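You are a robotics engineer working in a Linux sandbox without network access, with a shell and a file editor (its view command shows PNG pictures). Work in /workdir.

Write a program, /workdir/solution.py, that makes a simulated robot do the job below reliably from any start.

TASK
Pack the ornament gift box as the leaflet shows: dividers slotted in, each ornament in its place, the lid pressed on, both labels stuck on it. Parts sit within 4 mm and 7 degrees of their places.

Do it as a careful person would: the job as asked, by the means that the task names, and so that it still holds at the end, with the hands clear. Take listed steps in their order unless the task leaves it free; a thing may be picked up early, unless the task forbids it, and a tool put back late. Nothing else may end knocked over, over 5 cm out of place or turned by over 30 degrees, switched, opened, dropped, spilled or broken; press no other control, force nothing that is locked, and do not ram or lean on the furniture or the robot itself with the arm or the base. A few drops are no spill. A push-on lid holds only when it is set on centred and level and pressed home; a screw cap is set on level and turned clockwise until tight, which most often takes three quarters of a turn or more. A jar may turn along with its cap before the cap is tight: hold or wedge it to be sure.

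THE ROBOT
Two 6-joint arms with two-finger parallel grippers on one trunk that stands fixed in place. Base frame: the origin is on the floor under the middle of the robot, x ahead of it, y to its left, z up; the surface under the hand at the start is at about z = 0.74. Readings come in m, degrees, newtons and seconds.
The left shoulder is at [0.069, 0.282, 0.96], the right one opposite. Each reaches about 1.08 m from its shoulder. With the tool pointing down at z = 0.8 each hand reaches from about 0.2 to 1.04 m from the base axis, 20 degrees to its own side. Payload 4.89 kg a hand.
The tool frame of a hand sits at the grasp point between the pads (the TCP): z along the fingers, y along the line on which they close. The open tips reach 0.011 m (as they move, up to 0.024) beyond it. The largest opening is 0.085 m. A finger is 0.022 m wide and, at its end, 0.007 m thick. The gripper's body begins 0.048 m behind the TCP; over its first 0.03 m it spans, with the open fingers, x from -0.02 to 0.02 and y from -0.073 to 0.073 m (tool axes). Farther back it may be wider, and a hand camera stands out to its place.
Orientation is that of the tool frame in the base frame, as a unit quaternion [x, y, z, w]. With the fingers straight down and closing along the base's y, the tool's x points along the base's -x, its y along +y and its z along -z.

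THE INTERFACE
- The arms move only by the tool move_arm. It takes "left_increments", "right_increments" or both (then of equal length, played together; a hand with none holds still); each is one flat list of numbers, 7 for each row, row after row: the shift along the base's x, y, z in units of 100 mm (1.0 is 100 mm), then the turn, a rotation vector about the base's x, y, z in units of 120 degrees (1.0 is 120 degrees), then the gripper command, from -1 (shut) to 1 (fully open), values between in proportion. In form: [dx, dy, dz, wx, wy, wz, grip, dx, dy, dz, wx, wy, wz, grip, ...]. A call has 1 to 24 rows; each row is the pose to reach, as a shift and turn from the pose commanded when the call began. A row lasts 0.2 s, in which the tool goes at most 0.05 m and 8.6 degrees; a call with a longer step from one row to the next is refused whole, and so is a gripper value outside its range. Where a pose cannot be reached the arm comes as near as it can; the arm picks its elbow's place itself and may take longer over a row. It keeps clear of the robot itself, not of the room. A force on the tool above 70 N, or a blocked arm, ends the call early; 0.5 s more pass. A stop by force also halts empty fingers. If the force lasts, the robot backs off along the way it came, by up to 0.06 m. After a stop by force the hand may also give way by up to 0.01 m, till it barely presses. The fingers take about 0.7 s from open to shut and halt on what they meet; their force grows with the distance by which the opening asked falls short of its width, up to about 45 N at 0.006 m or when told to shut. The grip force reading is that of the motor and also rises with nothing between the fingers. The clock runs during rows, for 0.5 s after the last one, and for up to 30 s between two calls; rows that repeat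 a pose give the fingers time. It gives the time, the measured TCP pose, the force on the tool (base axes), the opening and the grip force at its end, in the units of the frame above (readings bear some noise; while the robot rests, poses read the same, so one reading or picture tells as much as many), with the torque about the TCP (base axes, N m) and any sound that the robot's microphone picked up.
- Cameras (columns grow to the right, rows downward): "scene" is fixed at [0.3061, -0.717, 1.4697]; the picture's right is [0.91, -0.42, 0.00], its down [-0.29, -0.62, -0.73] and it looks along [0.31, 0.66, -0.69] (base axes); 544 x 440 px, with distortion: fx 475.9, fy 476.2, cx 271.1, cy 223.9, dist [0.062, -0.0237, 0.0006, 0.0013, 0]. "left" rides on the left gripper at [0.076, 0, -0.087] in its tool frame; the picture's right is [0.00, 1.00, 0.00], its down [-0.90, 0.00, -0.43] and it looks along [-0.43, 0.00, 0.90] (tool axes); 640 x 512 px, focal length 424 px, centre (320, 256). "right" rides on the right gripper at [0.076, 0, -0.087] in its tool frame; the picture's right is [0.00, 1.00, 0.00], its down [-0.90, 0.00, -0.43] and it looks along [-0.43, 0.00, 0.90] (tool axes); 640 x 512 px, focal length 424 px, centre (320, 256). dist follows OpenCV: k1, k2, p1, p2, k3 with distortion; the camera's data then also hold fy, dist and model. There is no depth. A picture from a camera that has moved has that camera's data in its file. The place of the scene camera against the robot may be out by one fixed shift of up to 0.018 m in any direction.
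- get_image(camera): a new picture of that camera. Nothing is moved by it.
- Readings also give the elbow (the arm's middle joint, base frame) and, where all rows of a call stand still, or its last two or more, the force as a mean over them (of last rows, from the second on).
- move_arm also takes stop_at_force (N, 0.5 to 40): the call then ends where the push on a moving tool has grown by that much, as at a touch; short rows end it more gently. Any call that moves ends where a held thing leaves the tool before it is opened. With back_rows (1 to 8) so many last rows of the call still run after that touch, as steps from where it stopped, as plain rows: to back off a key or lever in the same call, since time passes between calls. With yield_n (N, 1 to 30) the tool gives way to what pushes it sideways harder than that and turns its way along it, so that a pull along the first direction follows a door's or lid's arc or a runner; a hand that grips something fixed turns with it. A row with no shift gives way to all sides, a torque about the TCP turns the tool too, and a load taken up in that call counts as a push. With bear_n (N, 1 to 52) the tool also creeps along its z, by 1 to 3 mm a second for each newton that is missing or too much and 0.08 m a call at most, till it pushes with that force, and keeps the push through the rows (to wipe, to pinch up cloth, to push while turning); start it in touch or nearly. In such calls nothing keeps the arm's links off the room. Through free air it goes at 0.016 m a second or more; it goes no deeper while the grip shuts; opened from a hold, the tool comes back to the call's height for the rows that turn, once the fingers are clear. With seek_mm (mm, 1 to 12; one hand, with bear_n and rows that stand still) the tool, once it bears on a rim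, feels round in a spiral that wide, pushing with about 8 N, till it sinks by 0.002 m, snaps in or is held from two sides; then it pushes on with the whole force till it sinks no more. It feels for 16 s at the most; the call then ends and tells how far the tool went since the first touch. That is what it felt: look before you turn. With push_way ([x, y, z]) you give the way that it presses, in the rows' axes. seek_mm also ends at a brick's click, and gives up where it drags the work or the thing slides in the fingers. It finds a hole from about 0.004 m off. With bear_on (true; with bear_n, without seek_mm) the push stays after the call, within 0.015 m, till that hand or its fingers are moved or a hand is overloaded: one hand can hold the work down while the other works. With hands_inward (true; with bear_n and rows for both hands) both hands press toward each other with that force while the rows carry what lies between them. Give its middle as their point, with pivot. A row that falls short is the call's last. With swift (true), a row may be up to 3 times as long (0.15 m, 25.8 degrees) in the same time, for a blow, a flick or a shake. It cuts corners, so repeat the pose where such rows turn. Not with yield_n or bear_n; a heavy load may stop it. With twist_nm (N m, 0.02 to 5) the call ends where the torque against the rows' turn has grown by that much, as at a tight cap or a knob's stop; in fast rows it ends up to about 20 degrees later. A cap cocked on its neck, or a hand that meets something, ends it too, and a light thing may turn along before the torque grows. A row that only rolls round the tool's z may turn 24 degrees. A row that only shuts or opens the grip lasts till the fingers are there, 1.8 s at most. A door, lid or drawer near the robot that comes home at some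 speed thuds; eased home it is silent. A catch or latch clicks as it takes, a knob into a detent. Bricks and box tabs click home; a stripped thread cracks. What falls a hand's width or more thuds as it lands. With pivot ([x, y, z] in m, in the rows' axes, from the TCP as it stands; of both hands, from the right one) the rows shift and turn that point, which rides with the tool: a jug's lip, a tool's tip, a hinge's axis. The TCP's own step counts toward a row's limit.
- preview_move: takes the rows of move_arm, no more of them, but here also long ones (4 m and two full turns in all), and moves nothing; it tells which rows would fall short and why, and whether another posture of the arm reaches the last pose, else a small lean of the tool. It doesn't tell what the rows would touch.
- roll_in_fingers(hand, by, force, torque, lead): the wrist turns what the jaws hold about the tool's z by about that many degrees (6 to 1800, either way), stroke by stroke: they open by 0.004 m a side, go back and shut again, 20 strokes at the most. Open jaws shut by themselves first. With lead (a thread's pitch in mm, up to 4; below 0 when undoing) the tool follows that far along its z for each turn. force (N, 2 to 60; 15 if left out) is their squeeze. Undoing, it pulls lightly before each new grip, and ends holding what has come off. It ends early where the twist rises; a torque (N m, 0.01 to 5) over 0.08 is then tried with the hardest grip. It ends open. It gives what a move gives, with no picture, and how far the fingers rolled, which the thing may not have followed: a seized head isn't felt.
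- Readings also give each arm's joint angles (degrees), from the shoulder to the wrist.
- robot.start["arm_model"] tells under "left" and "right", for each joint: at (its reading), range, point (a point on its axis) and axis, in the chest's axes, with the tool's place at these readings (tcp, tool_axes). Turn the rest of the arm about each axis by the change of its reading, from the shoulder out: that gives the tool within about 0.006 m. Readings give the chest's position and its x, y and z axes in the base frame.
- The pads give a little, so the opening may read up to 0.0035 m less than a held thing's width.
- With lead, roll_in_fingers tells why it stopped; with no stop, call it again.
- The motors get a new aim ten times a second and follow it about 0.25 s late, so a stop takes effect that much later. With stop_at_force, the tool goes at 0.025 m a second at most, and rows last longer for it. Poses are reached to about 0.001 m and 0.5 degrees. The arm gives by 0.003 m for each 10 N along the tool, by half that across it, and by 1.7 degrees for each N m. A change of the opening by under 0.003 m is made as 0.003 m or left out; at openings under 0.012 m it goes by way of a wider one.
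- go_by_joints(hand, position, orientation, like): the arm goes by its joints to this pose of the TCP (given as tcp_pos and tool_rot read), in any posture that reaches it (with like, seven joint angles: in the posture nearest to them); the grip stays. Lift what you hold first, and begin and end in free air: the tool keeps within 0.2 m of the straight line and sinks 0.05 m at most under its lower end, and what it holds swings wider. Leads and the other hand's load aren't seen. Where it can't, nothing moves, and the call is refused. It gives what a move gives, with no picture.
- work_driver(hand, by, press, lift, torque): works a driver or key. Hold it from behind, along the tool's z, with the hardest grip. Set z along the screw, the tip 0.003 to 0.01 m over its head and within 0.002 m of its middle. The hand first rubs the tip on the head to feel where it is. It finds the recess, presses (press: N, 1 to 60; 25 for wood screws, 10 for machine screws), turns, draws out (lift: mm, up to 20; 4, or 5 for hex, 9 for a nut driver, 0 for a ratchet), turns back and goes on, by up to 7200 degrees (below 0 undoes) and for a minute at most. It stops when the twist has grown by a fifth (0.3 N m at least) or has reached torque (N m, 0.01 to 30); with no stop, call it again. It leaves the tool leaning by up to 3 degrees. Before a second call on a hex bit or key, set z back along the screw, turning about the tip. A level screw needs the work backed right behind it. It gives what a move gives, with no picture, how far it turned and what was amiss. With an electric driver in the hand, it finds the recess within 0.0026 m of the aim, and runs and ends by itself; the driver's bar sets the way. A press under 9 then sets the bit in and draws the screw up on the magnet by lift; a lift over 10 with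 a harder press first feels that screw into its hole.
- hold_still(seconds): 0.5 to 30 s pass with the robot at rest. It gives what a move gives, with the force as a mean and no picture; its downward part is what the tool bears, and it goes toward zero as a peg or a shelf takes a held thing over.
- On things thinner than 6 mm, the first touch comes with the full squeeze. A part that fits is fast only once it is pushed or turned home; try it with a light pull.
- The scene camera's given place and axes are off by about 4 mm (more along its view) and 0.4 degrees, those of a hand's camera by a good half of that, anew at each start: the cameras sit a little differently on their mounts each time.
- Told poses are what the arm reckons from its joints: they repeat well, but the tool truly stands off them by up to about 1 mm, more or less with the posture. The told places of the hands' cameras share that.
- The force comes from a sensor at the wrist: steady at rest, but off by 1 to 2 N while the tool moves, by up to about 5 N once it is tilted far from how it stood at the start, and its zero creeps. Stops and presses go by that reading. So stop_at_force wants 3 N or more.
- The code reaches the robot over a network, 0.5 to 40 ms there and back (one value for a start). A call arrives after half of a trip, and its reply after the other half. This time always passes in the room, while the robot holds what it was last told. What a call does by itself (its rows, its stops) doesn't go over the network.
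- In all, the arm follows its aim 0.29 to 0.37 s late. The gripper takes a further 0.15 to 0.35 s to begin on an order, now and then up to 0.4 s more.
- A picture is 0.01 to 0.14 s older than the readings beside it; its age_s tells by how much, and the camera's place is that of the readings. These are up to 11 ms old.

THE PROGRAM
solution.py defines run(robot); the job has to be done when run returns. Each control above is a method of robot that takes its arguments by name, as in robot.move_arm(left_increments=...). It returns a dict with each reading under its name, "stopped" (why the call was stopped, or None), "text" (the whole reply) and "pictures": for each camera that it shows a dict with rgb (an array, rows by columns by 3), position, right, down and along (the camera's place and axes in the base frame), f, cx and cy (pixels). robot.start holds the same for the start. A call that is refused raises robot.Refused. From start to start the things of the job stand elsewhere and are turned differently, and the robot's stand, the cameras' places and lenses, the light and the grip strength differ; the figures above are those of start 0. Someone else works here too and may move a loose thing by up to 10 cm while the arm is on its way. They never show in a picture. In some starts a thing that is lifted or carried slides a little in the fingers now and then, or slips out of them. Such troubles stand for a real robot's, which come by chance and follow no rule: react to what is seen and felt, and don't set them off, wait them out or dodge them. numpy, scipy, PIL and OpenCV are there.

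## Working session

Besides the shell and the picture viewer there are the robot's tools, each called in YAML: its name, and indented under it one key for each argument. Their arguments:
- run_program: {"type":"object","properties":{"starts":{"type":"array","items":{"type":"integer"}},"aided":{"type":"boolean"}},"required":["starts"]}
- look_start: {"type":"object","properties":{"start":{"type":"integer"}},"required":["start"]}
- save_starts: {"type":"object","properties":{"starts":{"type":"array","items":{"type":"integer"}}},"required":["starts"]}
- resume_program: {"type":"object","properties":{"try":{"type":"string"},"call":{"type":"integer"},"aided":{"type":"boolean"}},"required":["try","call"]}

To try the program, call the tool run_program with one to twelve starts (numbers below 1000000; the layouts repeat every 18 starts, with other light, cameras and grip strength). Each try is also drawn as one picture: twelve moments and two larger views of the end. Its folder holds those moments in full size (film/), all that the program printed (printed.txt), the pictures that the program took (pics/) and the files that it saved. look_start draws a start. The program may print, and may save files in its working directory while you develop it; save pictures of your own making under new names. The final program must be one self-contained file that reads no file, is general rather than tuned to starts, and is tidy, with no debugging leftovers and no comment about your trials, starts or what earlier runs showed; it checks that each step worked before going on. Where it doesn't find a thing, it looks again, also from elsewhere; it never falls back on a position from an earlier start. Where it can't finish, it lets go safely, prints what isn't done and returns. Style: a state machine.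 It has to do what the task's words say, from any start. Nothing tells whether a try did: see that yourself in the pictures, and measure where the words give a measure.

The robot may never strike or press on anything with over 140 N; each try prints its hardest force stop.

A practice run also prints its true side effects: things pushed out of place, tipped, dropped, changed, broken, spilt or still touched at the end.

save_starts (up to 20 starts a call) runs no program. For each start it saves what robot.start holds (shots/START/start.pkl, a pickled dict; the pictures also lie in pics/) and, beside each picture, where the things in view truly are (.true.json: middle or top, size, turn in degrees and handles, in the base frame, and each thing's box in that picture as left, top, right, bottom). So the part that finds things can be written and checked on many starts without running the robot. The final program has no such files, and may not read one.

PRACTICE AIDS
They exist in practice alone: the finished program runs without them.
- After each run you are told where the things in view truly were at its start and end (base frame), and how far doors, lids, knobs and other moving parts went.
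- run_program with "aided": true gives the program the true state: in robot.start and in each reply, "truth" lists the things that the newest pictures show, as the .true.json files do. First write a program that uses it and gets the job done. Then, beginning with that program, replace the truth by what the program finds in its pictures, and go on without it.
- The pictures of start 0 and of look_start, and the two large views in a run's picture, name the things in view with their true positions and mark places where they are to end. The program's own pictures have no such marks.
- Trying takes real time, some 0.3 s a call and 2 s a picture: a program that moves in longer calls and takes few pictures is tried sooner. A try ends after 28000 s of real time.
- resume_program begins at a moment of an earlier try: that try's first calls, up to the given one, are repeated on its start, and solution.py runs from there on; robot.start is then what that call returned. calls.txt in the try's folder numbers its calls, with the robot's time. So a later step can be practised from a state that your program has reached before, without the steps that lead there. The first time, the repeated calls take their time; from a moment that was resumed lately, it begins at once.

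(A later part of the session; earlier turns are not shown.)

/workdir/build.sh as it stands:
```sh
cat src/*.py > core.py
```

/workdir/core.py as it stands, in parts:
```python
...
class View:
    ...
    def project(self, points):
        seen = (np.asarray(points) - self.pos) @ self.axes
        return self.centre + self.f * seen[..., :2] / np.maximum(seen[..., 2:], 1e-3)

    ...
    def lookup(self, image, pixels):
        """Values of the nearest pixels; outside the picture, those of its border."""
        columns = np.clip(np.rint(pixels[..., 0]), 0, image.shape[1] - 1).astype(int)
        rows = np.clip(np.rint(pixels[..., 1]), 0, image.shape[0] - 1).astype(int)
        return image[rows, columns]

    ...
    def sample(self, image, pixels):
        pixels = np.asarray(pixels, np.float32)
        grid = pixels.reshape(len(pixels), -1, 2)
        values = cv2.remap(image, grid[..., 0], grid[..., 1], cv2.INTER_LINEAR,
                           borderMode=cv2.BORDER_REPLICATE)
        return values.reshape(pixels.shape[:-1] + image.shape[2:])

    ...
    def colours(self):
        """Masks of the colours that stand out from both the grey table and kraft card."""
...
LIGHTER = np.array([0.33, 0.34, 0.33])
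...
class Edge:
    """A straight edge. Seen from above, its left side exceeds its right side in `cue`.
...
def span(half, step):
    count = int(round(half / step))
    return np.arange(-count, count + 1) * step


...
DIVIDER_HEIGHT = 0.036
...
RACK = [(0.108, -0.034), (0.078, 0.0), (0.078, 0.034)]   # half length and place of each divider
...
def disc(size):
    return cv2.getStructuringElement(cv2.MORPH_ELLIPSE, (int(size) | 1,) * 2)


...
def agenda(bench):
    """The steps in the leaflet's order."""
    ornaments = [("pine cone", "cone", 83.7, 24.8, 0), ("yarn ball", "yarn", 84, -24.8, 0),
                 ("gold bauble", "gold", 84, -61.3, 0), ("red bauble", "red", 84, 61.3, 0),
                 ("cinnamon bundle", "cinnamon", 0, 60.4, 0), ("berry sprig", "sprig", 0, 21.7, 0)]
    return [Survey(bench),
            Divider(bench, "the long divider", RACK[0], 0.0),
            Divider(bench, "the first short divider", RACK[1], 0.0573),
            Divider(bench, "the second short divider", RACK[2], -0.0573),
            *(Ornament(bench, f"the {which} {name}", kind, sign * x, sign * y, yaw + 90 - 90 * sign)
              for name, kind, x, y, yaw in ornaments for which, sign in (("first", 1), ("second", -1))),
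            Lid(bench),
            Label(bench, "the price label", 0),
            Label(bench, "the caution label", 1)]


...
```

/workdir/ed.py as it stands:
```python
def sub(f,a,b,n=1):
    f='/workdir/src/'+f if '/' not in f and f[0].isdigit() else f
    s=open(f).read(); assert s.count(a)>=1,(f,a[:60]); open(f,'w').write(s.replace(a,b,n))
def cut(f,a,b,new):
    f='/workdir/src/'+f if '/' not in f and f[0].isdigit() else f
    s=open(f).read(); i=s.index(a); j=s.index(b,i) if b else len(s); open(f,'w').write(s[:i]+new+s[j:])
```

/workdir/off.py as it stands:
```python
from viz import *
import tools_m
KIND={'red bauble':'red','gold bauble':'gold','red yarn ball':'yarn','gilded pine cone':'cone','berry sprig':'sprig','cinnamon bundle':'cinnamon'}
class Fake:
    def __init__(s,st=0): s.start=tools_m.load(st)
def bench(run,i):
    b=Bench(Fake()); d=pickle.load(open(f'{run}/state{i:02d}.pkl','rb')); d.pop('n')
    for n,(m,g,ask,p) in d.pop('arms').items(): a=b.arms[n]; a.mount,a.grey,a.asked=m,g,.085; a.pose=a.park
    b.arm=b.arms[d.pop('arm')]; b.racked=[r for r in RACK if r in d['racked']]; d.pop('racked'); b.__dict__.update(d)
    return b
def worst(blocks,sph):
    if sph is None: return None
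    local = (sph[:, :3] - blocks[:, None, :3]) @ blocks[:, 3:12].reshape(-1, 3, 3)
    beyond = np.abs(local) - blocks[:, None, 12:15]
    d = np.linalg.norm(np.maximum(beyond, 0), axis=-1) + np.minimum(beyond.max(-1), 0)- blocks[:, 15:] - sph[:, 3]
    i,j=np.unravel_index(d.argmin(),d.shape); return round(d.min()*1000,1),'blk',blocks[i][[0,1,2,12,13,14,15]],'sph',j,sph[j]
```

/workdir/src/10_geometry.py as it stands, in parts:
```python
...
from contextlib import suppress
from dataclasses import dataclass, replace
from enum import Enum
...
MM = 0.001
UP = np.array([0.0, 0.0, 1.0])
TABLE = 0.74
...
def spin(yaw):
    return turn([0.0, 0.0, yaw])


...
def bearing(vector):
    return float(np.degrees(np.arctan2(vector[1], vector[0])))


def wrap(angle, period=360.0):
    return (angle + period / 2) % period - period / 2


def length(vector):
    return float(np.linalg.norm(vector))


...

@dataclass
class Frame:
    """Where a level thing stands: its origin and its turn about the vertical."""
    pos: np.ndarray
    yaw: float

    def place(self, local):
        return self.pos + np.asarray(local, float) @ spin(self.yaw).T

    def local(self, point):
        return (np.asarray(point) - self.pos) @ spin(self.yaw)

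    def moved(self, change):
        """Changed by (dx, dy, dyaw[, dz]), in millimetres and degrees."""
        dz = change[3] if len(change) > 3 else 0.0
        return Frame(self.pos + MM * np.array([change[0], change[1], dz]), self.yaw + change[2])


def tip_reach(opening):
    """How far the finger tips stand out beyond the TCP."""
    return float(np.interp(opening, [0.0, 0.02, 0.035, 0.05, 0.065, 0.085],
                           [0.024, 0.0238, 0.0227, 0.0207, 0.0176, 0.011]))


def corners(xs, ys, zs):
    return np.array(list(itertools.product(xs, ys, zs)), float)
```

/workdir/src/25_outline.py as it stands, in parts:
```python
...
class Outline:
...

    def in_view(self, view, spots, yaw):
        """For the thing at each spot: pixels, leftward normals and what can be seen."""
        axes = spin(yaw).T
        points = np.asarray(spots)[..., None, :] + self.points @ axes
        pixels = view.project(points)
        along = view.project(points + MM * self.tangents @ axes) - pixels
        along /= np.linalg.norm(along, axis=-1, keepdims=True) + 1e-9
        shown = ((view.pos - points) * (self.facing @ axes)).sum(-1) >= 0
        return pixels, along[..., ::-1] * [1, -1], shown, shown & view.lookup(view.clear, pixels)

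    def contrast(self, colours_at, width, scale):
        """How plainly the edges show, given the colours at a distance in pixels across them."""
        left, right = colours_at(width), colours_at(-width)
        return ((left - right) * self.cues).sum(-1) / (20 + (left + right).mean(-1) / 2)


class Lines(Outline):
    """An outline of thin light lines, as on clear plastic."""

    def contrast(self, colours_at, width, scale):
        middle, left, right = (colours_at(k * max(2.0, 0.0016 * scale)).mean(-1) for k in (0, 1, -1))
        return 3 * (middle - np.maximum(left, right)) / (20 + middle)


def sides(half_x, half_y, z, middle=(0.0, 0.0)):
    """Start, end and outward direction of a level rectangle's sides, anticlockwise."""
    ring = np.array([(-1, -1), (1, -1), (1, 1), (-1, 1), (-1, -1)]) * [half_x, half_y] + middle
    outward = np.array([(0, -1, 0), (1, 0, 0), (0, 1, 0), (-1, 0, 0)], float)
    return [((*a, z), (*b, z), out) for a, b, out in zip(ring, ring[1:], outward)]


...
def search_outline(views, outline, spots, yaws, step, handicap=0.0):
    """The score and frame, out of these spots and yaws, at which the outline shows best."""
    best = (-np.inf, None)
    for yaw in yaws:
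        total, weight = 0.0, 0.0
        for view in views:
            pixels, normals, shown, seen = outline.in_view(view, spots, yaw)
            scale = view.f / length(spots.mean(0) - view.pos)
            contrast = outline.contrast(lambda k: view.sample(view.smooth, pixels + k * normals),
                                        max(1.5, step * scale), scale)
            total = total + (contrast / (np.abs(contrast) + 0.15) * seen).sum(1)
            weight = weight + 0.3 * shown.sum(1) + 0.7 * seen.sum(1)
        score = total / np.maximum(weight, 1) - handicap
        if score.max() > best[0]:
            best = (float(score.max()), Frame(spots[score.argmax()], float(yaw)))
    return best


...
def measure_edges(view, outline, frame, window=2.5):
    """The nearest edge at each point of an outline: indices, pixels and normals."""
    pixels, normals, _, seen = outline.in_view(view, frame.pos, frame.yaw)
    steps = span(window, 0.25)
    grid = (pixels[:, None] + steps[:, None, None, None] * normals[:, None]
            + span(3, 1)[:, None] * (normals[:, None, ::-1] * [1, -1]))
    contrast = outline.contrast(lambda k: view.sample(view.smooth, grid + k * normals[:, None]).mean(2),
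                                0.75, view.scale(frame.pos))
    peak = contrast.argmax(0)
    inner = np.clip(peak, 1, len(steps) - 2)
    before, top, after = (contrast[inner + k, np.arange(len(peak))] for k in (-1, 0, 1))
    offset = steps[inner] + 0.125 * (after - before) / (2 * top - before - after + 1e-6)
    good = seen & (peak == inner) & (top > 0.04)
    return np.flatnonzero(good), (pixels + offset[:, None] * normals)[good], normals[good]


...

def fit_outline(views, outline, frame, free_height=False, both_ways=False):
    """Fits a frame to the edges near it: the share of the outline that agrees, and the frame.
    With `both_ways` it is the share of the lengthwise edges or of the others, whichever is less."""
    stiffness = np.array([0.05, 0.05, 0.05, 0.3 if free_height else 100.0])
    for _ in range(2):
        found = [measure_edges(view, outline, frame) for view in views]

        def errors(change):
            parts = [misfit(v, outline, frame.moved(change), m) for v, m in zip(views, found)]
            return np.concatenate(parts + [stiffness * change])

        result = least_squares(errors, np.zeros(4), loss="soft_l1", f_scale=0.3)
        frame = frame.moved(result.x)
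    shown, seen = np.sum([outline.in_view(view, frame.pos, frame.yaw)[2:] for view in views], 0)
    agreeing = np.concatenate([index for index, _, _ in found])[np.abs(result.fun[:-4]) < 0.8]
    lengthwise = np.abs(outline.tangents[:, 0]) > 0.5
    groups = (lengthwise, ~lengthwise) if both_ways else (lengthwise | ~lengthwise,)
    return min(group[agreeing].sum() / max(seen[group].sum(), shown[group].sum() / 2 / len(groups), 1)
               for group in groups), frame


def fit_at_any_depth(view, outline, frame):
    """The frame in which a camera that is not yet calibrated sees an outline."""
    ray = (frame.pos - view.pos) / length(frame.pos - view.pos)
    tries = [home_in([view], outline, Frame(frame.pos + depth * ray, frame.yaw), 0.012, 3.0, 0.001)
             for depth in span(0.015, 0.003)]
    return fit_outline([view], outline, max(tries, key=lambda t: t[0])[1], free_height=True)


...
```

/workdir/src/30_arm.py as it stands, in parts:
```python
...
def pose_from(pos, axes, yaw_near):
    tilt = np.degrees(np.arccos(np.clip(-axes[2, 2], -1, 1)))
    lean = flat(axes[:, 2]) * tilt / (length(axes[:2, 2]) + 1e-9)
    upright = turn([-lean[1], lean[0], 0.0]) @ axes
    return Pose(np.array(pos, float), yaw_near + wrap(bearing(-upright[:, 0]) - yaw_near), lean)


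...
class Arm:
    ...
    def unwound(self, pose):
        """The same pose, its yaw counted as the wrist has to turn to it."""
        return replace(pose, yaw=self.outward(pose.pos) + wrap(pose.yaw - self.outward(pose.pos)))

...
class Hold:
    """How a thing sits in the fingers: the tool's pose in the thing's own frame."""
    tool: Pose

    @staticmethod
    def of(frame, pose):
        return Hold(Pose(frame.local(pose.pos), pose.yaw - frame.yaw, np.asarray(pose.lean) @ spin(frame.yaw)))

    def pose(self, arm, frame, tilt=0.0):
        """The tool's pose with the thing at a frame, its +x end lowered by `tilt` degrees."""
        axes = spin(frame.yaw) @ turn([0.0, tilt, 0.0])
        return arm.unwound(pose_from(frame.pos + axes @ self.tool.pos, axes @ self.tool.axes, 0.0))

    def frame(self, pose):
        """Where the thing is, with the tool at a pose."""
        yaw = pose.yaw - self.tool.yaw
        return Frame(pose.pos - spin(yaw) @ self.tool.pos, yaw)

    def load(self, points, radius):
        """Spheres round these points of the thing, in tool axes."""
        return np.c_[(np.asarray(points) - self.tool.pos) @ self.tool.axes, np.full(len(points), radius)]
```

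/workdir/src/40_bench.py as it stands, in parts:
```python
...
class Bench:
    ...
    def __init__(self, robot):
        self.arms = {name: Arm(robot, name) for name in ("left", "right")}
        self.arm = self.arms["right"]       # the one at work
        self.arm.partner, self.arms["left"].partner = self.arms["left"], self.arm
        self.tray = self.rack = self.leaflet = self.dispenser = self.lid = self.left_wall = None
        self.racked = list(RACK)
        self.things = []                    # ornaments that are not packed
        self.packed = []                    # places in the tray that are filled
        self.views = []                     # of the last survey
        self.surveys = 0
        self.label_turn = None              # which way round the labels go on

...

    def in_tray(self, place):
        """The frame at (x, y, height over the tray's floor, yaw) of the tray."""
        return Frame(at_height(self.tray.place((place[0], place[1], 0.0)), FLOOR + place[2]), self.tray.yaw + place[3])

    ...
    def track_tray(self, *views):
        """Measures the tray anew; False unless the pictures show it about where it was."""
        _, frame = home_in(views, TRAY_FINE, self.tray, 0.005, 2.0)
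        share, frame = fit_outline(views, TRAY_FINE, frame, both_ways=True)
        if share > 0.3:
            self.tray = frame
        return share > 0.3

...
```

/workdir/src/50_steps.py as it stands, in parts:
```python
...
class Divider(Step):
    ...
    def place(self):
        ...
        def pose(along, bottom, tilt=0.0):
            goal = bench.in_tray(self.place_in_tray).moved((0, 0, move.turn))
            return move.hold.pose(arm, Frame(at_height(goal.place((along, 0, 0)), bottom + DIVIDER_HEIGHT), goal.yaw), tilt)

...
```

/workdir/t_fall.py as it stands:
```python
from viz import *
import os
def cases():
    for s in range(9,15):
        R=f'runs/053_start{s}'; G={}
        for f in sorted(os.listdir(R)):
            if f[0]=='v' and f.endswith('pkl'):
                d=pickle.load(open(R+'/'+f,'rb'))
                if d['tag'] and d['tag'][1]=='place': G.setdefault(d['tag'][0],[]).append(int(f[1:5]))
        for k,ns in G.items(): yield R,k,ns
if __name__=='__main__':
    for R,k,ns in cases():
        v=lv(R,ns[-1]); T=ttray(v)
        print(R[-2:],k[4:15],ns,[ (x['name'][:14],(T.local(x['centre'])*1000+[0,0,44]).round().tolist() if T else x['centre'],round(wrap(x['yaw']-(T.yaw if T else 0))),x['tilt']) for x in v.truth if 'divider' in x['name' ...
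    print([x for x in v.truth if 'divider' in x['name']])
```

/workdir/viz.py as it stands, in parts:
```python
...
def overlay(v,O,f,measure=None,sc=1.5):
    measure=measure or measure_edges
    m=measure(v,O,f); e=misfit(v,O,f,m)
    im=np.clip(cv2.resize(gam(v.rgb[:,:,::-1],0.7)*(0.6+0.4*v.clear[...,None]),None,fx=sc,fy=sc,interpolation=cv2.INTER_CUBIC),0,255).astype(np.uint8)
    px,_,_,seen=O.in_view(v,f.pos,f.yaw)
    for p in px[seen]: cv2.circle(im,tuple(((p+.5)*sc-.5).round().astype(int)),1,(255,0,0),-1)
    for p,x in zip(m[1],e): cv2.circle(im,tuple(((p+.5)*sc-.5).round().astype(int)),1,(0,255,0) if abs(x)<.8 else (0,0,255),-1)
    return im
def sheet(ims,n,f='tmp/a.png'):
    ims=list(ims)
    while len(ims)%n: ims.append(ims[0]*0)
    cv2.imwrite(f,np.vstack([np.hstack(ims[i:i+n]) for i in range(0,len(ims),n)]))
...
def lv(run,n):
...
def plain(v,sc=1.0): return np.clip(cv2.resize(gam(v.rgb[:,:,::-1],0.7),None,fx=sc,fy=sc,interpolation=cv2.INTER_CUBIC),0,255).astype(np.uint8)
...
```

View /workdir/tmp/a.png

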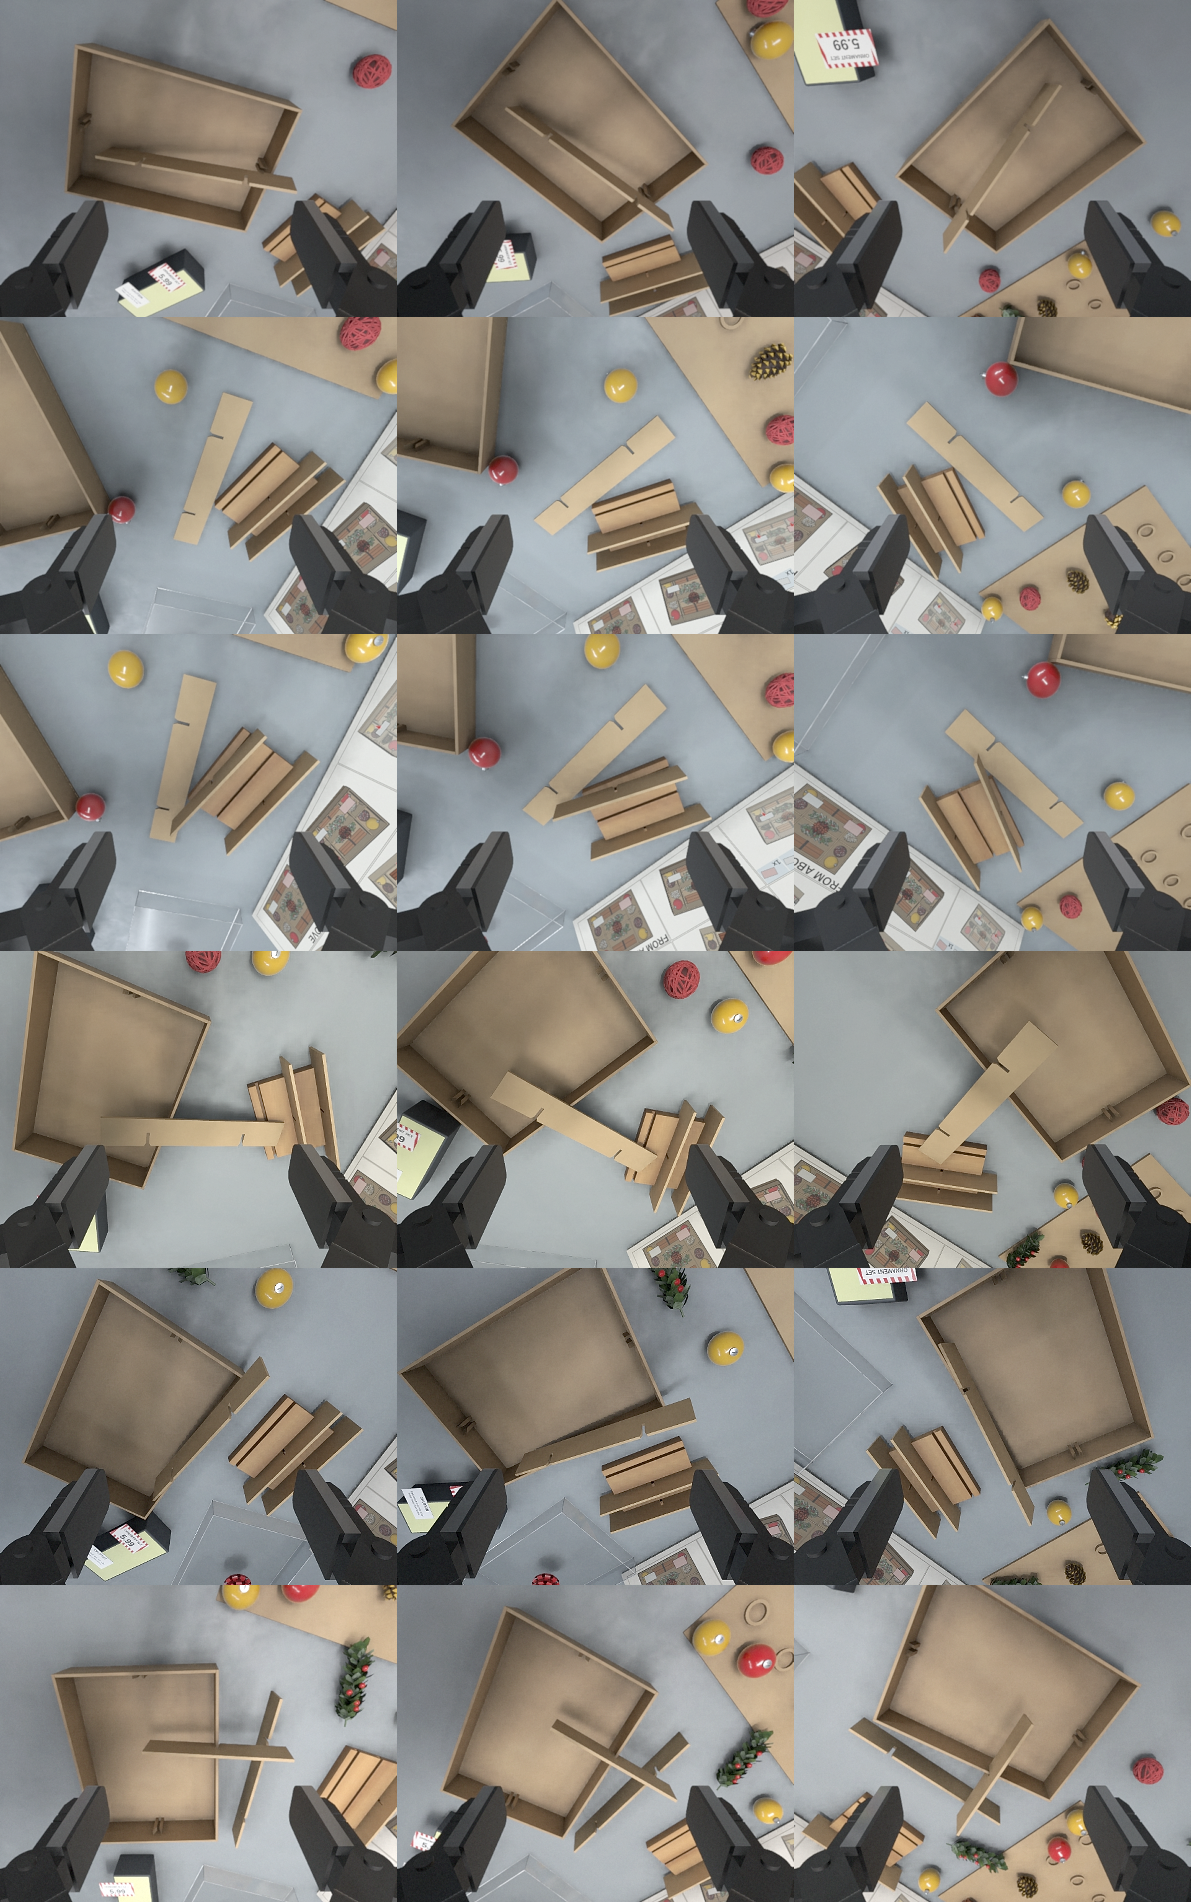

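```bash
cd /workdir && cp -r src tmp/src_ctx7 && python3 -c "import cv2; print(cv2.__version__, hasattr(cv2,'createLineSegmentDetector'))" && cat > tmp/e1.py <<'EOF'
import sys; sys.path.insert(0,'/workdir')
from ed import *
cut('10_geometry.py','@dataclass\nclass Frame:','def tip_reach','''@dataclass
class Frame:
    """Where a thing is: its origin and its turn about the vertical. If it is not level,
    `pitch` lowers its +x end and `roll` turns it about its x."""
    pos: np.ndarray
    yaw: float
    pitch: float = 0.0
    roll: float = 0.0

    @cached_property
    def axes(self):
        return Rotation.from_euler("ZYX", [self.yaw, self.pitch, self.roll], degrees=True).as_matrix()

    def place(self, local):
        return self.pos + np.asarray(local, float) @ self.axes.T

    def local(self, point):
        return (np.asarray(point) - self.pos) @ self.axes

    def moved(self, change):
        """Changed by (dx, dy, dyaw[, dz, dpitch, droll]), in millimetres and degrees."""
        dx, dy, dyaw, dz, dpitch, droll = np.r_[change, np.zeros(6 - len(change))]
        return Frame(self.pos + MM * np.array([dx, dy, dz]), self.yaw + dyaw, self.pitch + dpitch, self.roll + droll)


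def frame_from(pos, axes):
    return Frame(np.array(pos, float), *Rotation.from_matrix(axes).as_euler("ZYX", degrees=True))


''')
f='25_outline.py'
sub(f,'''    def in_view(self, view, spots, yaw):
        """For the thing at each spot: pixels, leftward normals and what can be seen."""
        axes = spin(yaw).T
        points = np.asarray(spots)[..., None, :] + self.points @ axes
        pixels = view.project(points)
        along = view.project(points + MM * self.tangents @ axes) - pixels
        along /= np.linalg.norm(along, axis=-1, keepdims=True) + 1e-9
        shown = ((view.pos - points) * (self.facing @ axes)).sum(-1) >= 0
''','''    def in_view(self, view, spots, axes):
        """For the thing at each spot: pixels, leftward normals and what can be seen."""
        points = np.asarray(spots)[..., None, :] + self.points @ axes.T
        pixels = view.project(points)
        along = view.project(points + MM * self.tangents @ axes.T) - pixels
        along /= np.linalg.norm(along, axis=-1, keepdims=True) + 1e-9
        shown = ((view.pos - points) * (self.facing @ axes.T)).sum(-1) >= 0
''')
sub(f,'''        return ((left - right) * self.cues).sum(-1) / (20 + (left + right).mean(-1) / 2)

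''','''        return ((left - right) * self.cues).sum(-1) / (20 + (left + right).mean(-1) / 2)

    def score(self, views, spots, axes, step):
        """How well it shows at each spot, to within a step."""
        total, weight = 0.0, 0.0
        for view in views:
            pixels, normals, shown, seen = self.in_view(view, spots, axes)
            scale = view.f / length(spots.mean(0) - view.pos)
            contrast = self.contrast(lambda k: view.sample(view.smooth, pixels + k * normals),
                                     max(1.5, step * scale), scale)
            total = total + (contrast / (np.abs(contrast) + 0.15) * seen).sum(1)
            weight = weight + 0.3 * shown.sum(1) + 0.7 * seen.sum(1)
        return total / np.maximum(weight, 1)

''')
cut(f,'        total, weight = 0.0, 0.0\n        for view in views:\n            pixels, normals, shown, seen = outline.in_view','        if score.max() > best[0]','        score = outline.score(views, spots, spin(yaw), step) - handicap\n')
sub(f,'outline.in_view(view, frame.pos, frame.yaw)\n    steps','outline.in_view(view, frame.pos, frame.axes)\n    steps')
sub(f,'outline.in_view(view, frame.pos, frame.yaw)[2:]','outline.in_view(view, frame.pos, frame.axes)[2:]')
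sub(f,'''def fit_outline(views, outline, frame, free_height=False, both_ways=False):
    """Fits a frame to the edges near it: the share of the outline that agrees, and the frame.
    With `both_ways` it is the share of the lengthwise edges or of the others, whichever is less."""
    stiffness = np.array([0.05, 0.05, 0.05, 0.3 if free_height else 100.0])
''','''def fit_outline(views, outline, frame, free=3, both_ways=False):
    """Fits the first `free` figures of a frame to the edges near it: the share of the outline that agrees,
    and the frame. With `both_ways` it is the share of the lengthwise edges or of the others, whichever is less."""
    stiffness = np.array([0.05, 0.05, 0.05, 0.3, 0.05, 0.05])[:free]
''')
sub(f,'least_squares(errors, np.zeros(4), loss="soft_l1"','least_squares(errors, np.zeros(free), loss="soft_l1"')
sub(f,'result.fun[:-4]) < 0.8','result.fun[:-free]) < 0.8')
sub(f,'free_height=True','free=4')
sub(f,'''def sides(half_x''','''class Creases(Outline):
    """An outline whose edges may be lighter on either side, as card is against card."""

    def contrast(self, colours_at, width, scale):
        left, right = colours_at(width), colours_at(-width)
        return 3 * np.maximum(np.abs(left - right).max(-1) / (20 + (left + right).mean(-1) / 2) - 0.025, 0)


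def sides(half_x''')
f='30_arm.py'
cut(f,'    @staticmethod\n    def of(frame, pose)','    def load(self','''    @staticmethod
    def of(frame, pose):
        return Hold(pose_from(frame.local(pose.pos), frame.axes.T @ pose.axes, pose.yaw - frame.yaw))

    def pose(self, arm, frame):
        """The tool's pose with the thing at a frame."""
        return arm.unwound(pose_from(frame.place(self.tool.pos), frame.axes @ self.tool.axes, 0.0))

    def frame(self, pose):
        """Where the thing is, with the tool at a pose."""
        axes = pose.axes @ self.tool.axes.T
        return frame_from(pose.pos - axes @ self.tool.pos, axes)

''')
sub('50_steps.py','goal.yaw), tilt)','goal.yaw, tilt))')
sub('/workdir/viz.py','O.in_view(v,f.pos,f.yaw)','O.in_view(v,f.pos,f.axes)')
EOF
python3 tmp/e1.py && sh build.sh && grep -n "hold.frame\|Hold.of" src/*.py; python3 -c "
from t_fall import *
C=list(cases())
R,k,ns=C[3]; v=lv(R,ns[1]); im=plain(v,3)[400:1200,600:1700]
R,k,ns=C[16]; v=lv(R,ns[2]); im2=plain(v,3)[600:1400,200:1300]
sheet([im,im2],1)
"
```

```text
4.12.0 True
src/55_ornament.py:204:        move.pick = Hold.of(planned, move.pick).pose(move.arm, frame)
src/55_ornament.py:227:        expected = move.hold.frame(arm.actual)
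src/55_ornament.py:231:            move.hold = Hold.of(Frame(expected.place((slide, 0, 0)), expected.yaw), arm.actual)
src/60_lid.py:84:        frame = move.hold.frame(move.arm.actual)
src/60_lid.py:89:        move.hold = Hold.of(Frame(frame.pos, lined.yaw if share > 0.25 else frame.yaw), move.arm.actual)
```

View /workdir/tmp/a.png

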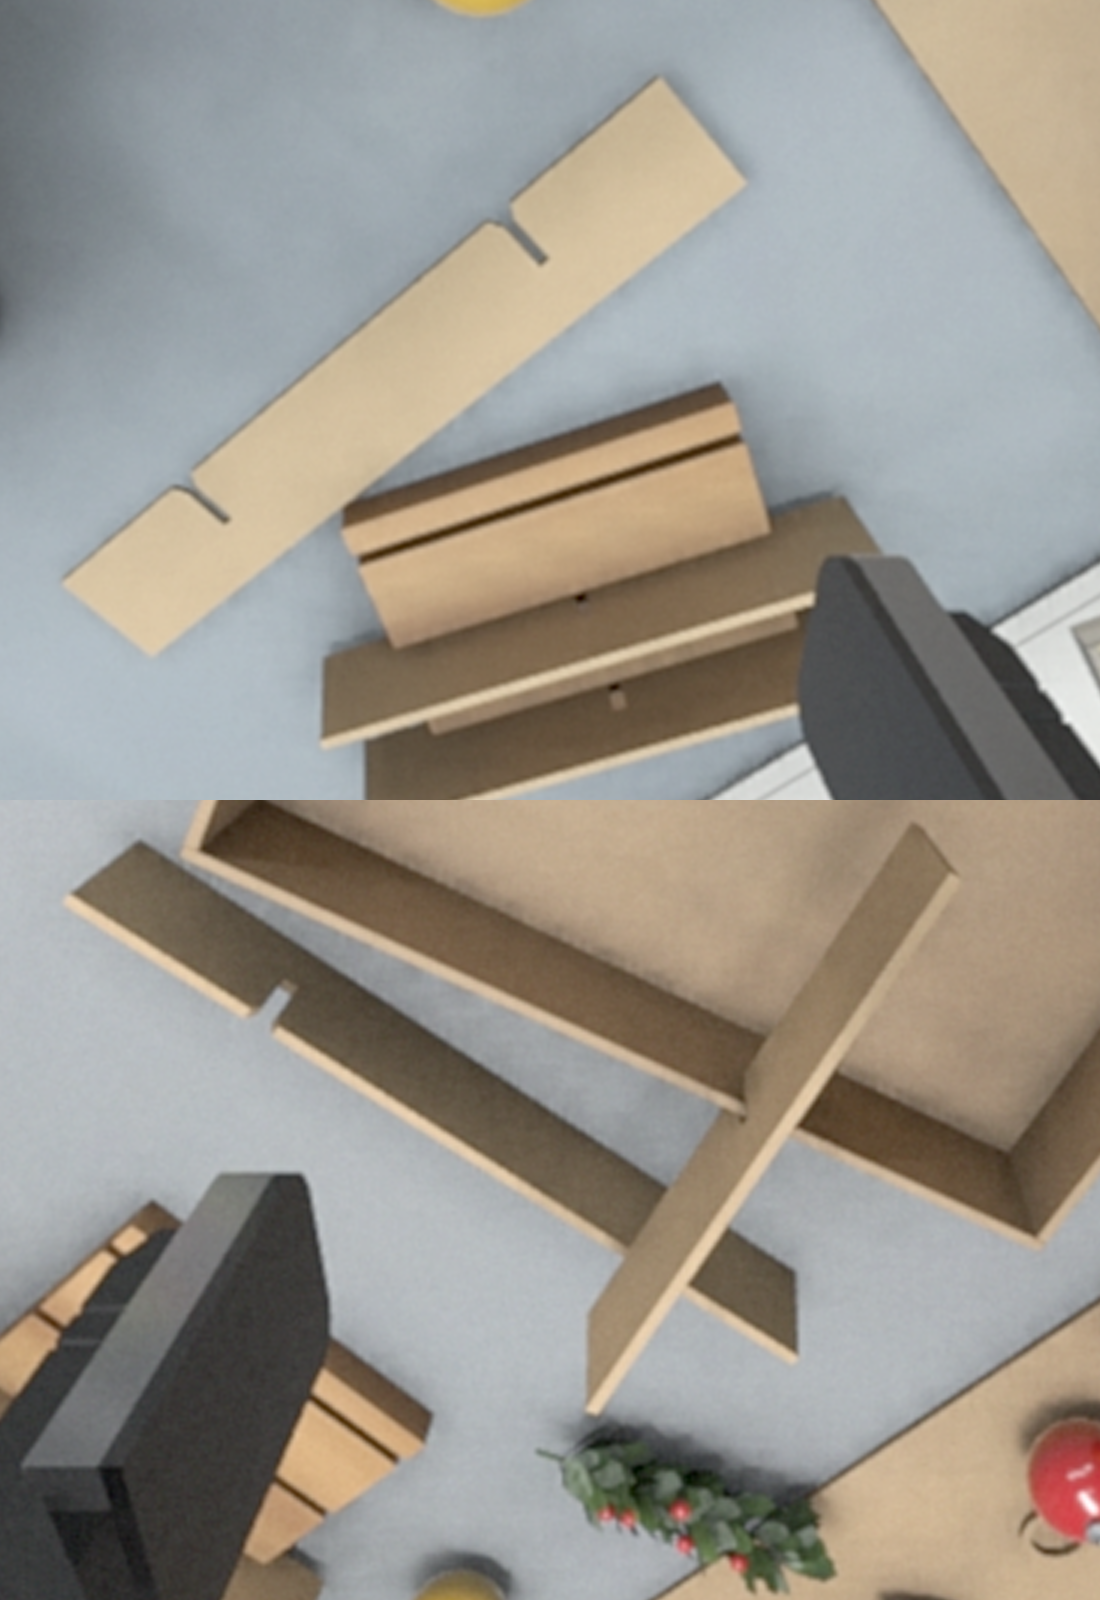

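```bash
cd /workdir && cat > src/28_fallen.py <<'EOF'


# ------------------------------------------------------------------ seeing a divider that lies anyhow

def box_edges(half, middle):
    """The edges of each face of a box that are longer than card is thick."""
    edges = []
    for normal, run, side, border in itertools.product(np.eye(3), np.eye(3), (1, -1), (1, -1)):
        if normal @ run == 0 and run @ half > 0.005:
            mid = middle + (side * normal + border * np.cross(normal, run)) * half
            edges.append(Edge(mid - run * half, mid + run * half, LIGHTER, side * normal))
    return edges


def card_outline(half, spacing):
    """A divider, from the middle of its top edge; its short ends count as much as its long sides."""
    edges = box_edges(np.array([half, 0.0015, DIVIDER_HEIGHT / 2]), -DIVIDER_HEIGHT / 2 * UP)
    return Creases(edges + [e for e in edges if e.start[0] == e.end[0]] * 2, spacing)


def slot_outline(half):
    """The long divider has two slots in its top edge, a short one has one in its bottom edge."""
    slots = [(x, -0.011) for x in (-0.0573, 0.0573)] if half > 0.1 else [(0.0, -0.025)]
    return Creases([Edge((x + dx, y, z - 0.006), (x + dx, y, z + 0.006), LIGHTER, (0, y, 0))
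                    for x, z in slots for dx in (-0.002, 0.002) for y in (-0.0015, 0.0015)], 0.002)


def without(view, lines):
    """A view in which these lines, given by their ends, are blanked out."""
    mask = np.ones(view.clear.shape, np.uint8)
    cv2.polylines(mask, np.rint(view.project(lines)).astype(np.int32), False, 0, 5)
    blanked = copy(view)
    blanked.clear = view.clear & (mask > 0)
    return blanked


def card_lines(view):
    """The longer straight edges of kraft card in a view, as the rays to both their ends."""
    detector = cv2.createLineSegmentDetector(quant=1.0)
    ends = np.vstack([detector.detect(np.clip(view.rgb[..., k], 0, 255).astype(np.uint8))[0] for k in (0, 2)])
    ends = ends.reshape(-1, 2, 2)
    pixels = np.linspace(ends[:, 0], ends[:, 1], 20, axis=1)
    near_kraft = cv2.dilate(view.colours["kraft"].astype(np.uint8), disc(7)) > 0
    share = view.lookup(near_kraft & view.clear, pixels).mean(1)
    return view.rays(ends[(share > 0.5) & (np.linalg.norm(ends[:, 1] - ends[:, 0], axis=1) > 40)])


def lines_in_space(views, count=10):
    """The ends of the plainest low edges that two of the views agree on."""
    lines, found = [card_lines(view) for view in views], []
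    for (view, rays), (other, other_rays) in itertools.permutations(zip(views, lines), 2):
        normals = np.cross(other_rays[:, 0], other_rays[:, 1])
        reach = (normals @ (other.pos - view.pos))[:, None, None] / np.einsum("mk,nek->mne", normals, rays)
        found.append((view.pos + reach[..., None] * rays).reshape(-1, 2, 3))
    found = np.vstack(found)
    run = found[:, 1] - found[:, 0]
    size = np.linalg.norm(run, axis=1)
    found = found[(np.abs(found[..., 2] - TABLE - 0.045) < 0.05).all(1) & (size < 0.23) & (np.abs(run[:, 2]) < 0.7 * size)]
    if not len(found):
        return []
    score = 0.0
    for view in views:
        pixels = view.project(np.linspace(found[:, 0], found[:, 1], 24, axis=1))
        along = pixels[:, -1:] - pixels[:, :1]
        across = 1.5 * along[..., ::-1] * [1, -1] / np.linalg.norm(along, axis=-1, keepdims=True)
        contrast = Creases.contrast(None, lambda k: view.sample(view.smooth, pixels + k * across), 1, None)
        score = score + (contrast / (contrast + 0.15) * view.lookup(view.clear, pixels)).mean(1)
    best = []
    for ends in found[np.argsort(-score * np.linalg.norm(found[:, 1] - found[:, 0], axis=1) ** 0.3)[:400]]:
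        if all(np.linalg.norm(np.cross(ends - a, b - a), axis=1).max() > 0.003 * length(b - a) for a, b in best):
            best.append(ends)
    return best[:count]


def find_card(views, half):
    """A divider in any attitude: the score of its outline and its frame."""
    rough, fine, tries = card_outline(half, 0.018), card_outline(half, 0.004), []
    for start, end in lines_in_space(views):
        size = length(end - start)
        line = Frame((start + end) / 2, bearing(end - start), np.degrees(np.arcsin((start[2] - end[2]) / size)))
        spots = corners(span(max(half - size / 2, 0) + 0.004, 0.002), (-0.0015, 0.0015), (0.0,))
        scored = []
        for frame in (replace(line, roll=roll) for roll in range(-180, 180, 4)):
            if frame.place((0, 0, -DIVIDER_HEIGHT))[2] > TABLE - 0.004:
                score = rough.score(views, frame.place(spots), frame.axes, 0.0015)
                scored.append((score.max(), replace(frame, pos=frame.place(spots[score.argmax()]))))
        tries += sorted(scored, key=lambda t: -t[0])[:3]
    best = (0.0, None)
    for _, frame in sorted(tries, key=lambda t: -t[0])[:8]:
        frame = fit_outline(views, fine, fit_outline(views, fine, frame, 6)[1], 6)[1]
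        score = fine.score(views, frame.pos[None], frame.axes, 0.0)[0]
        best = max(best, (score, frame), key=lambda t: t[0])
    if best[1] is None:
        return best
    score, frame = best
    upturned = replace(frame, pos=frame.place((0, 0, -DIVIDER_HEIGHT)), roll=wrap(frame.roll + 180))
    return score, max(frame, upturned, key=lambda f: slot_outline(half).score(
        views, f.place(corners(span(0.001, 0.001), (0.0,), (0.0,))), f.axes, 0.0).max())
EOF
python3 - <<'EOF'
from ed import *
sub('10_geometry.py','from dataclasses','from copy import copy\nfrom dataclasses')
sub('40_bench.py','''    def in_tray(self, place):''','''    def known_lines(self):
        """The ends of the edges of the tray, the rack and the dividers that stand in them."""
        boxes = [(self.tray, (0.112, 0.082, 0.022), (0, 0, -0.022)), (self.tray, (0.109, 0.079, 0.02), (0, 0, -0.02)),
                 (self.rack, (0.053, 0.044, 0.007), (0, 0, -0.035))]
        boxes += [(self.rack, (0.053, 0.002, 0.0), (0, y, -0.028)) for _, y in RACK]
        boxes += [(self.rack, (half, 0.0015, 0.018), (0, y, -0.018)) for half, y in self.racked]
        boxes += [(self.in_tray(place), (half, 0.0015, 0.018), (0, 0, -0.018)) for half, place in self.slotted]
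        return np.array([frame.place([edge.start, edge.end]) for frame, half, middle in boxes
                         for edge in box_edges(np.array(half), middle)])

    def in_tray(self, place):''')
sub('40_bench.py','''        self.things = []  ''','''        self.slotted = []                   # half length and place of the dividers in the tray
        self.things = []  ''')
EOF
sh build.sh; cat > t_fall2.py <<'EOF'
from t_fall import *
from off import bench
import sys,time
np.set_printoptions(precision=1)
C=list(cases()); ims=[]
sel=[int(a) for a in sys.argv[1:]] or range(len(C))
for i in sel:
    R,k,ns=C[i]; j=i%3; b=bench(R,j+1); b.racked=list(RACK[j+1:]); V=[lv(R,n) for n in ns]; t0=time.process_time()
    ok=b.track_tray(*V); half=RACK[j][0]
    W=[without(v,b.known_lines()) for v in V]
    s,f=find_card(W,half); T=[x for v in V[::-1] for x in v.truth if x['name']==('long divider' if j==0 else 'short divider')]
    c=f.place((0,0,-.018)); x=min(T,key=lambda x:length(c-x['centre']))
    up=replace(f,pos=f.place((0,0,-.036)),roll=f.roll+180); ss=[slot_outline(half).score(W,g.pos[None],g.axes,0)[0] for g in (f,up)]
    print(i,ok,'score %.2f'%s,'err',(c-x['centre'])*1000,'yaw %.1f'%wrap(f.yaw-x['yaw'],180),'tilt %.0f/%d'%(np.degrees(np.arccos(f.axes[2,2])),x['tilt']),'pitch %.0f roll %.0f'%(f.pitch,f.roll),'slot %.2f %.2f'%tuple(ss),'cpu %.1f'%(time.process_time()-t0))
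    if len(sel)<5: ims+=[overlay(w,card_outline(half,.004),f,sc=1.) for w in W]
if ims: sheet(ims,2)
EOF
python3 t_fall2.py
```

```text
0 True score 0.76 err [-0.4  0.8  0.5] yaw -0.5 tilt 14/13 pitch -12 roll -6 slot 0.71 0.09 cpu 11.5
1 True score 0.82 err [ 0.2  1.8 -0. ] yaw 0.1 tilt 2/1 pitch 0 roll 2 slot 0.77 0.41 cpu 3.1
2 True score 0.69 err [0.  0.5 0.6] yaw 0.4 tilt 100/102 pitch 0 roll 100 slot 0.90 0.00 cpu 4.7
3 True score 0.85 err [1.2 0.2 1.4] yaw 0.1 tilt 90/90 pitch -0 roll -90 slot 0.91 0.00 cpu 6.7
4 True score 0.79 err [ 0.9 -0.1 -0.3] yaw -0.7 tilt 180/0 pitch -0 roll -180 slot 0.09 0.05 cpu 3.1
5 True score 0.84 err [0.9 0.3 0.2] yaw -0.0 tilt 93/93 pitch 22 roll 93 slot 0.91 0.00 cpu 5.5
6 True score 0.89 err [ 1.3  1.2 -0.3] yaw -0.7 tilt 1/0 pitch 0 roll 1 slot 0.76 0.47 cpu 11.1
7 True score 0.65 err [-73.7 -35.9  -8.3] yaw -30.2 tilt 90/66 pitch 0 roll -90 slot 0.04 0.01 cpu 4.8
8 True score 0.81 err [1.4 1.1 0.7] yaw 0.4 tilt 104/105 pitch 1 roll 104 slot 0.90 0.01 cpu 5.1
9 True score 0.80 err [ 0.8 -1.2 -0.1] yaw 0.4 tilt 92/93 pitch -12 roll -92 slot 0.88 0.00 cpu 10.1
10 True score 0.75 err [-0.2 -0.8  0.1] yaw 0.6 tilt 96/96 pitch -22 roll 96 slot 0.93 0.01 cpu 6.7
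11 True score 0.80 err [ 0.4 -0.5  0.4] yaw 0.0 tilt 12/12 pitch -12 roll 3 slot 0.65 0.15 cpu 5.7
12 True score 0.73 err [-0.4 -0.9 -0.8] yaw -0.4 tilt 15/15 pitch 12 roll -9 slot 0.55 0.11 cpu 14.8
13 True score 0.82 err [-0.1 -1.  -0.2] yaw 0.2 tilt 94/94 pitch 16 roll -94 slot 0.94 0.00 cpu 4.3
14 True score 0.81 err [-0.2 -1.2  0.2] yaw 0.1 tilt 90/90 pitch -18 roll -90 slot 0.93 0.01 cpu 6.9
15 True score 0.89 err [1.  0.3 0.2] yaw 0.6 tilt 1/0 pitch 0 roll 1 slot 0.74 0.64 cpu 8.7
16 True score 0.84 err [ 1.2  0.1 -0.1] yaw 0.3 tilt 6/6 pitch 4 roll 5 slot 0.13 0.07 cpu 4.8
17 True score 0.80 err [-61.  -19.2   6.3] yaw -33.5 tilt 1/84 pitch 0 roll 0 slot 0.54 0.43 cpu 3.9
```

```bash
cd /workdir && ls src && grep -n "slotted" src/*.py && python3 t_fall2.py 7 17 4 && cat runs/052_start0/log.txt | head -30
```

```text
10_geometry.py
20_view.py
25_outline.py
26_fixtures.py
27_ornaments.py
28_fallen.py
30_arm.py
40_bench.py
50_steps.py
55_ornament.py
60_lid.py
70_run.py
src/40_bench.py:36:        self.slotted = []                   # half length and place of the dividers in the tray
src/40_bench.py:81:        boxes += [(self.in_tray(place), (half, 0.0015, 0.018), (0, 0, -0.018)) for half, place in self.slotted]
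7 True score 0.65 err [-73.7 -35.9  -8.3] yaw -30.2 tilt 90/66 pitch 0 roll -90 slot 0.04 0.01 cpu 4.7
17 True score 0.80 err [-61.  -19.2   6.3] yaw -33.5 tilt 1/84 pitch 0 roll 0 slot 0.54 0.43 cpu 4.0
4 True score 0.79 err [ 0.9 -0.1 -0.3] yaw -0.7 tilt 180/0 pitch -0 roll -180 slot 0.09 0.05 cpu 3.2
#0 looking over the table  @0 t=0
   find>check @17 cpu 20
   check>done @38 cpu 19 [ 1.8  0.2  2.3  0.1  0.  -0. ] [-0.9 -0.1 -8.1  0.1 -0.   0. ] lid Frame(pos=array([ 0.7, -0.3,  0.8]), yaw=np.float64(86.25264337929211)) trayerr [ 0.6  0.2 -0.2]
#1 the long divider  @38 t=99
   find>pick @40 cpu 0
   pick>place @48 cpu 0 right lean 0 yaw 91 open 18 w 2.9 
      ! 55 stopped in row 4 (right hand): the held thing left the tool; the commanded pose is now the w 0.0
the long divider: the right arm stopped in row 4 (right hand): the held thing left the tool
   recover>check @56 cpu 0
   check>check @68 cpu 0 trayerr [ 1.   0.2 -0.2]
   check>check @80 cpu 0 trayerr [ 1.1  0.3 -0.2]
   check>check @88 cpu 0 trayerr [ 0.9  0.2 -0.2]
   check>find @96 cpu 0 trayerr [ 1.3  0.6 -0.1]
   find>search @98 cpu 0
the long divider: the right arm fell short
   recover>check @102 cpu 0
   check>find @110 cpu 0 trayerr [ 1.5  0.7 -0.1]
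   find>search @112 cpu 0
the long divider: the right arm fell short
   recover>check @116 cpu 0
   check>find @124 cpu 0 trayerr [ 0.8  0.6 -0.2]
   find>search @126 cpu 0
the long divider: the right arm fell short
   recover>check @130 cpu 0
   check>find @138 cpu 0 trayerr [ 1.1  0.4 -0.2]
   find>search @140 cpu 0
Not done: the long divider (the right arm fell short); the first short divider; the second short divider; the first pine cone; the second pine cone; the first yarn ball; the second yarn ball; the first gold bauble; the second gold bauble; the first red bauble; the second red bauble; the first cinnamon bundle; the second cinnamon bundle; the first berry sprig; the second berry sprig; the lid; the price label; the caution label
calls 141 pics 30 t 264.0
```

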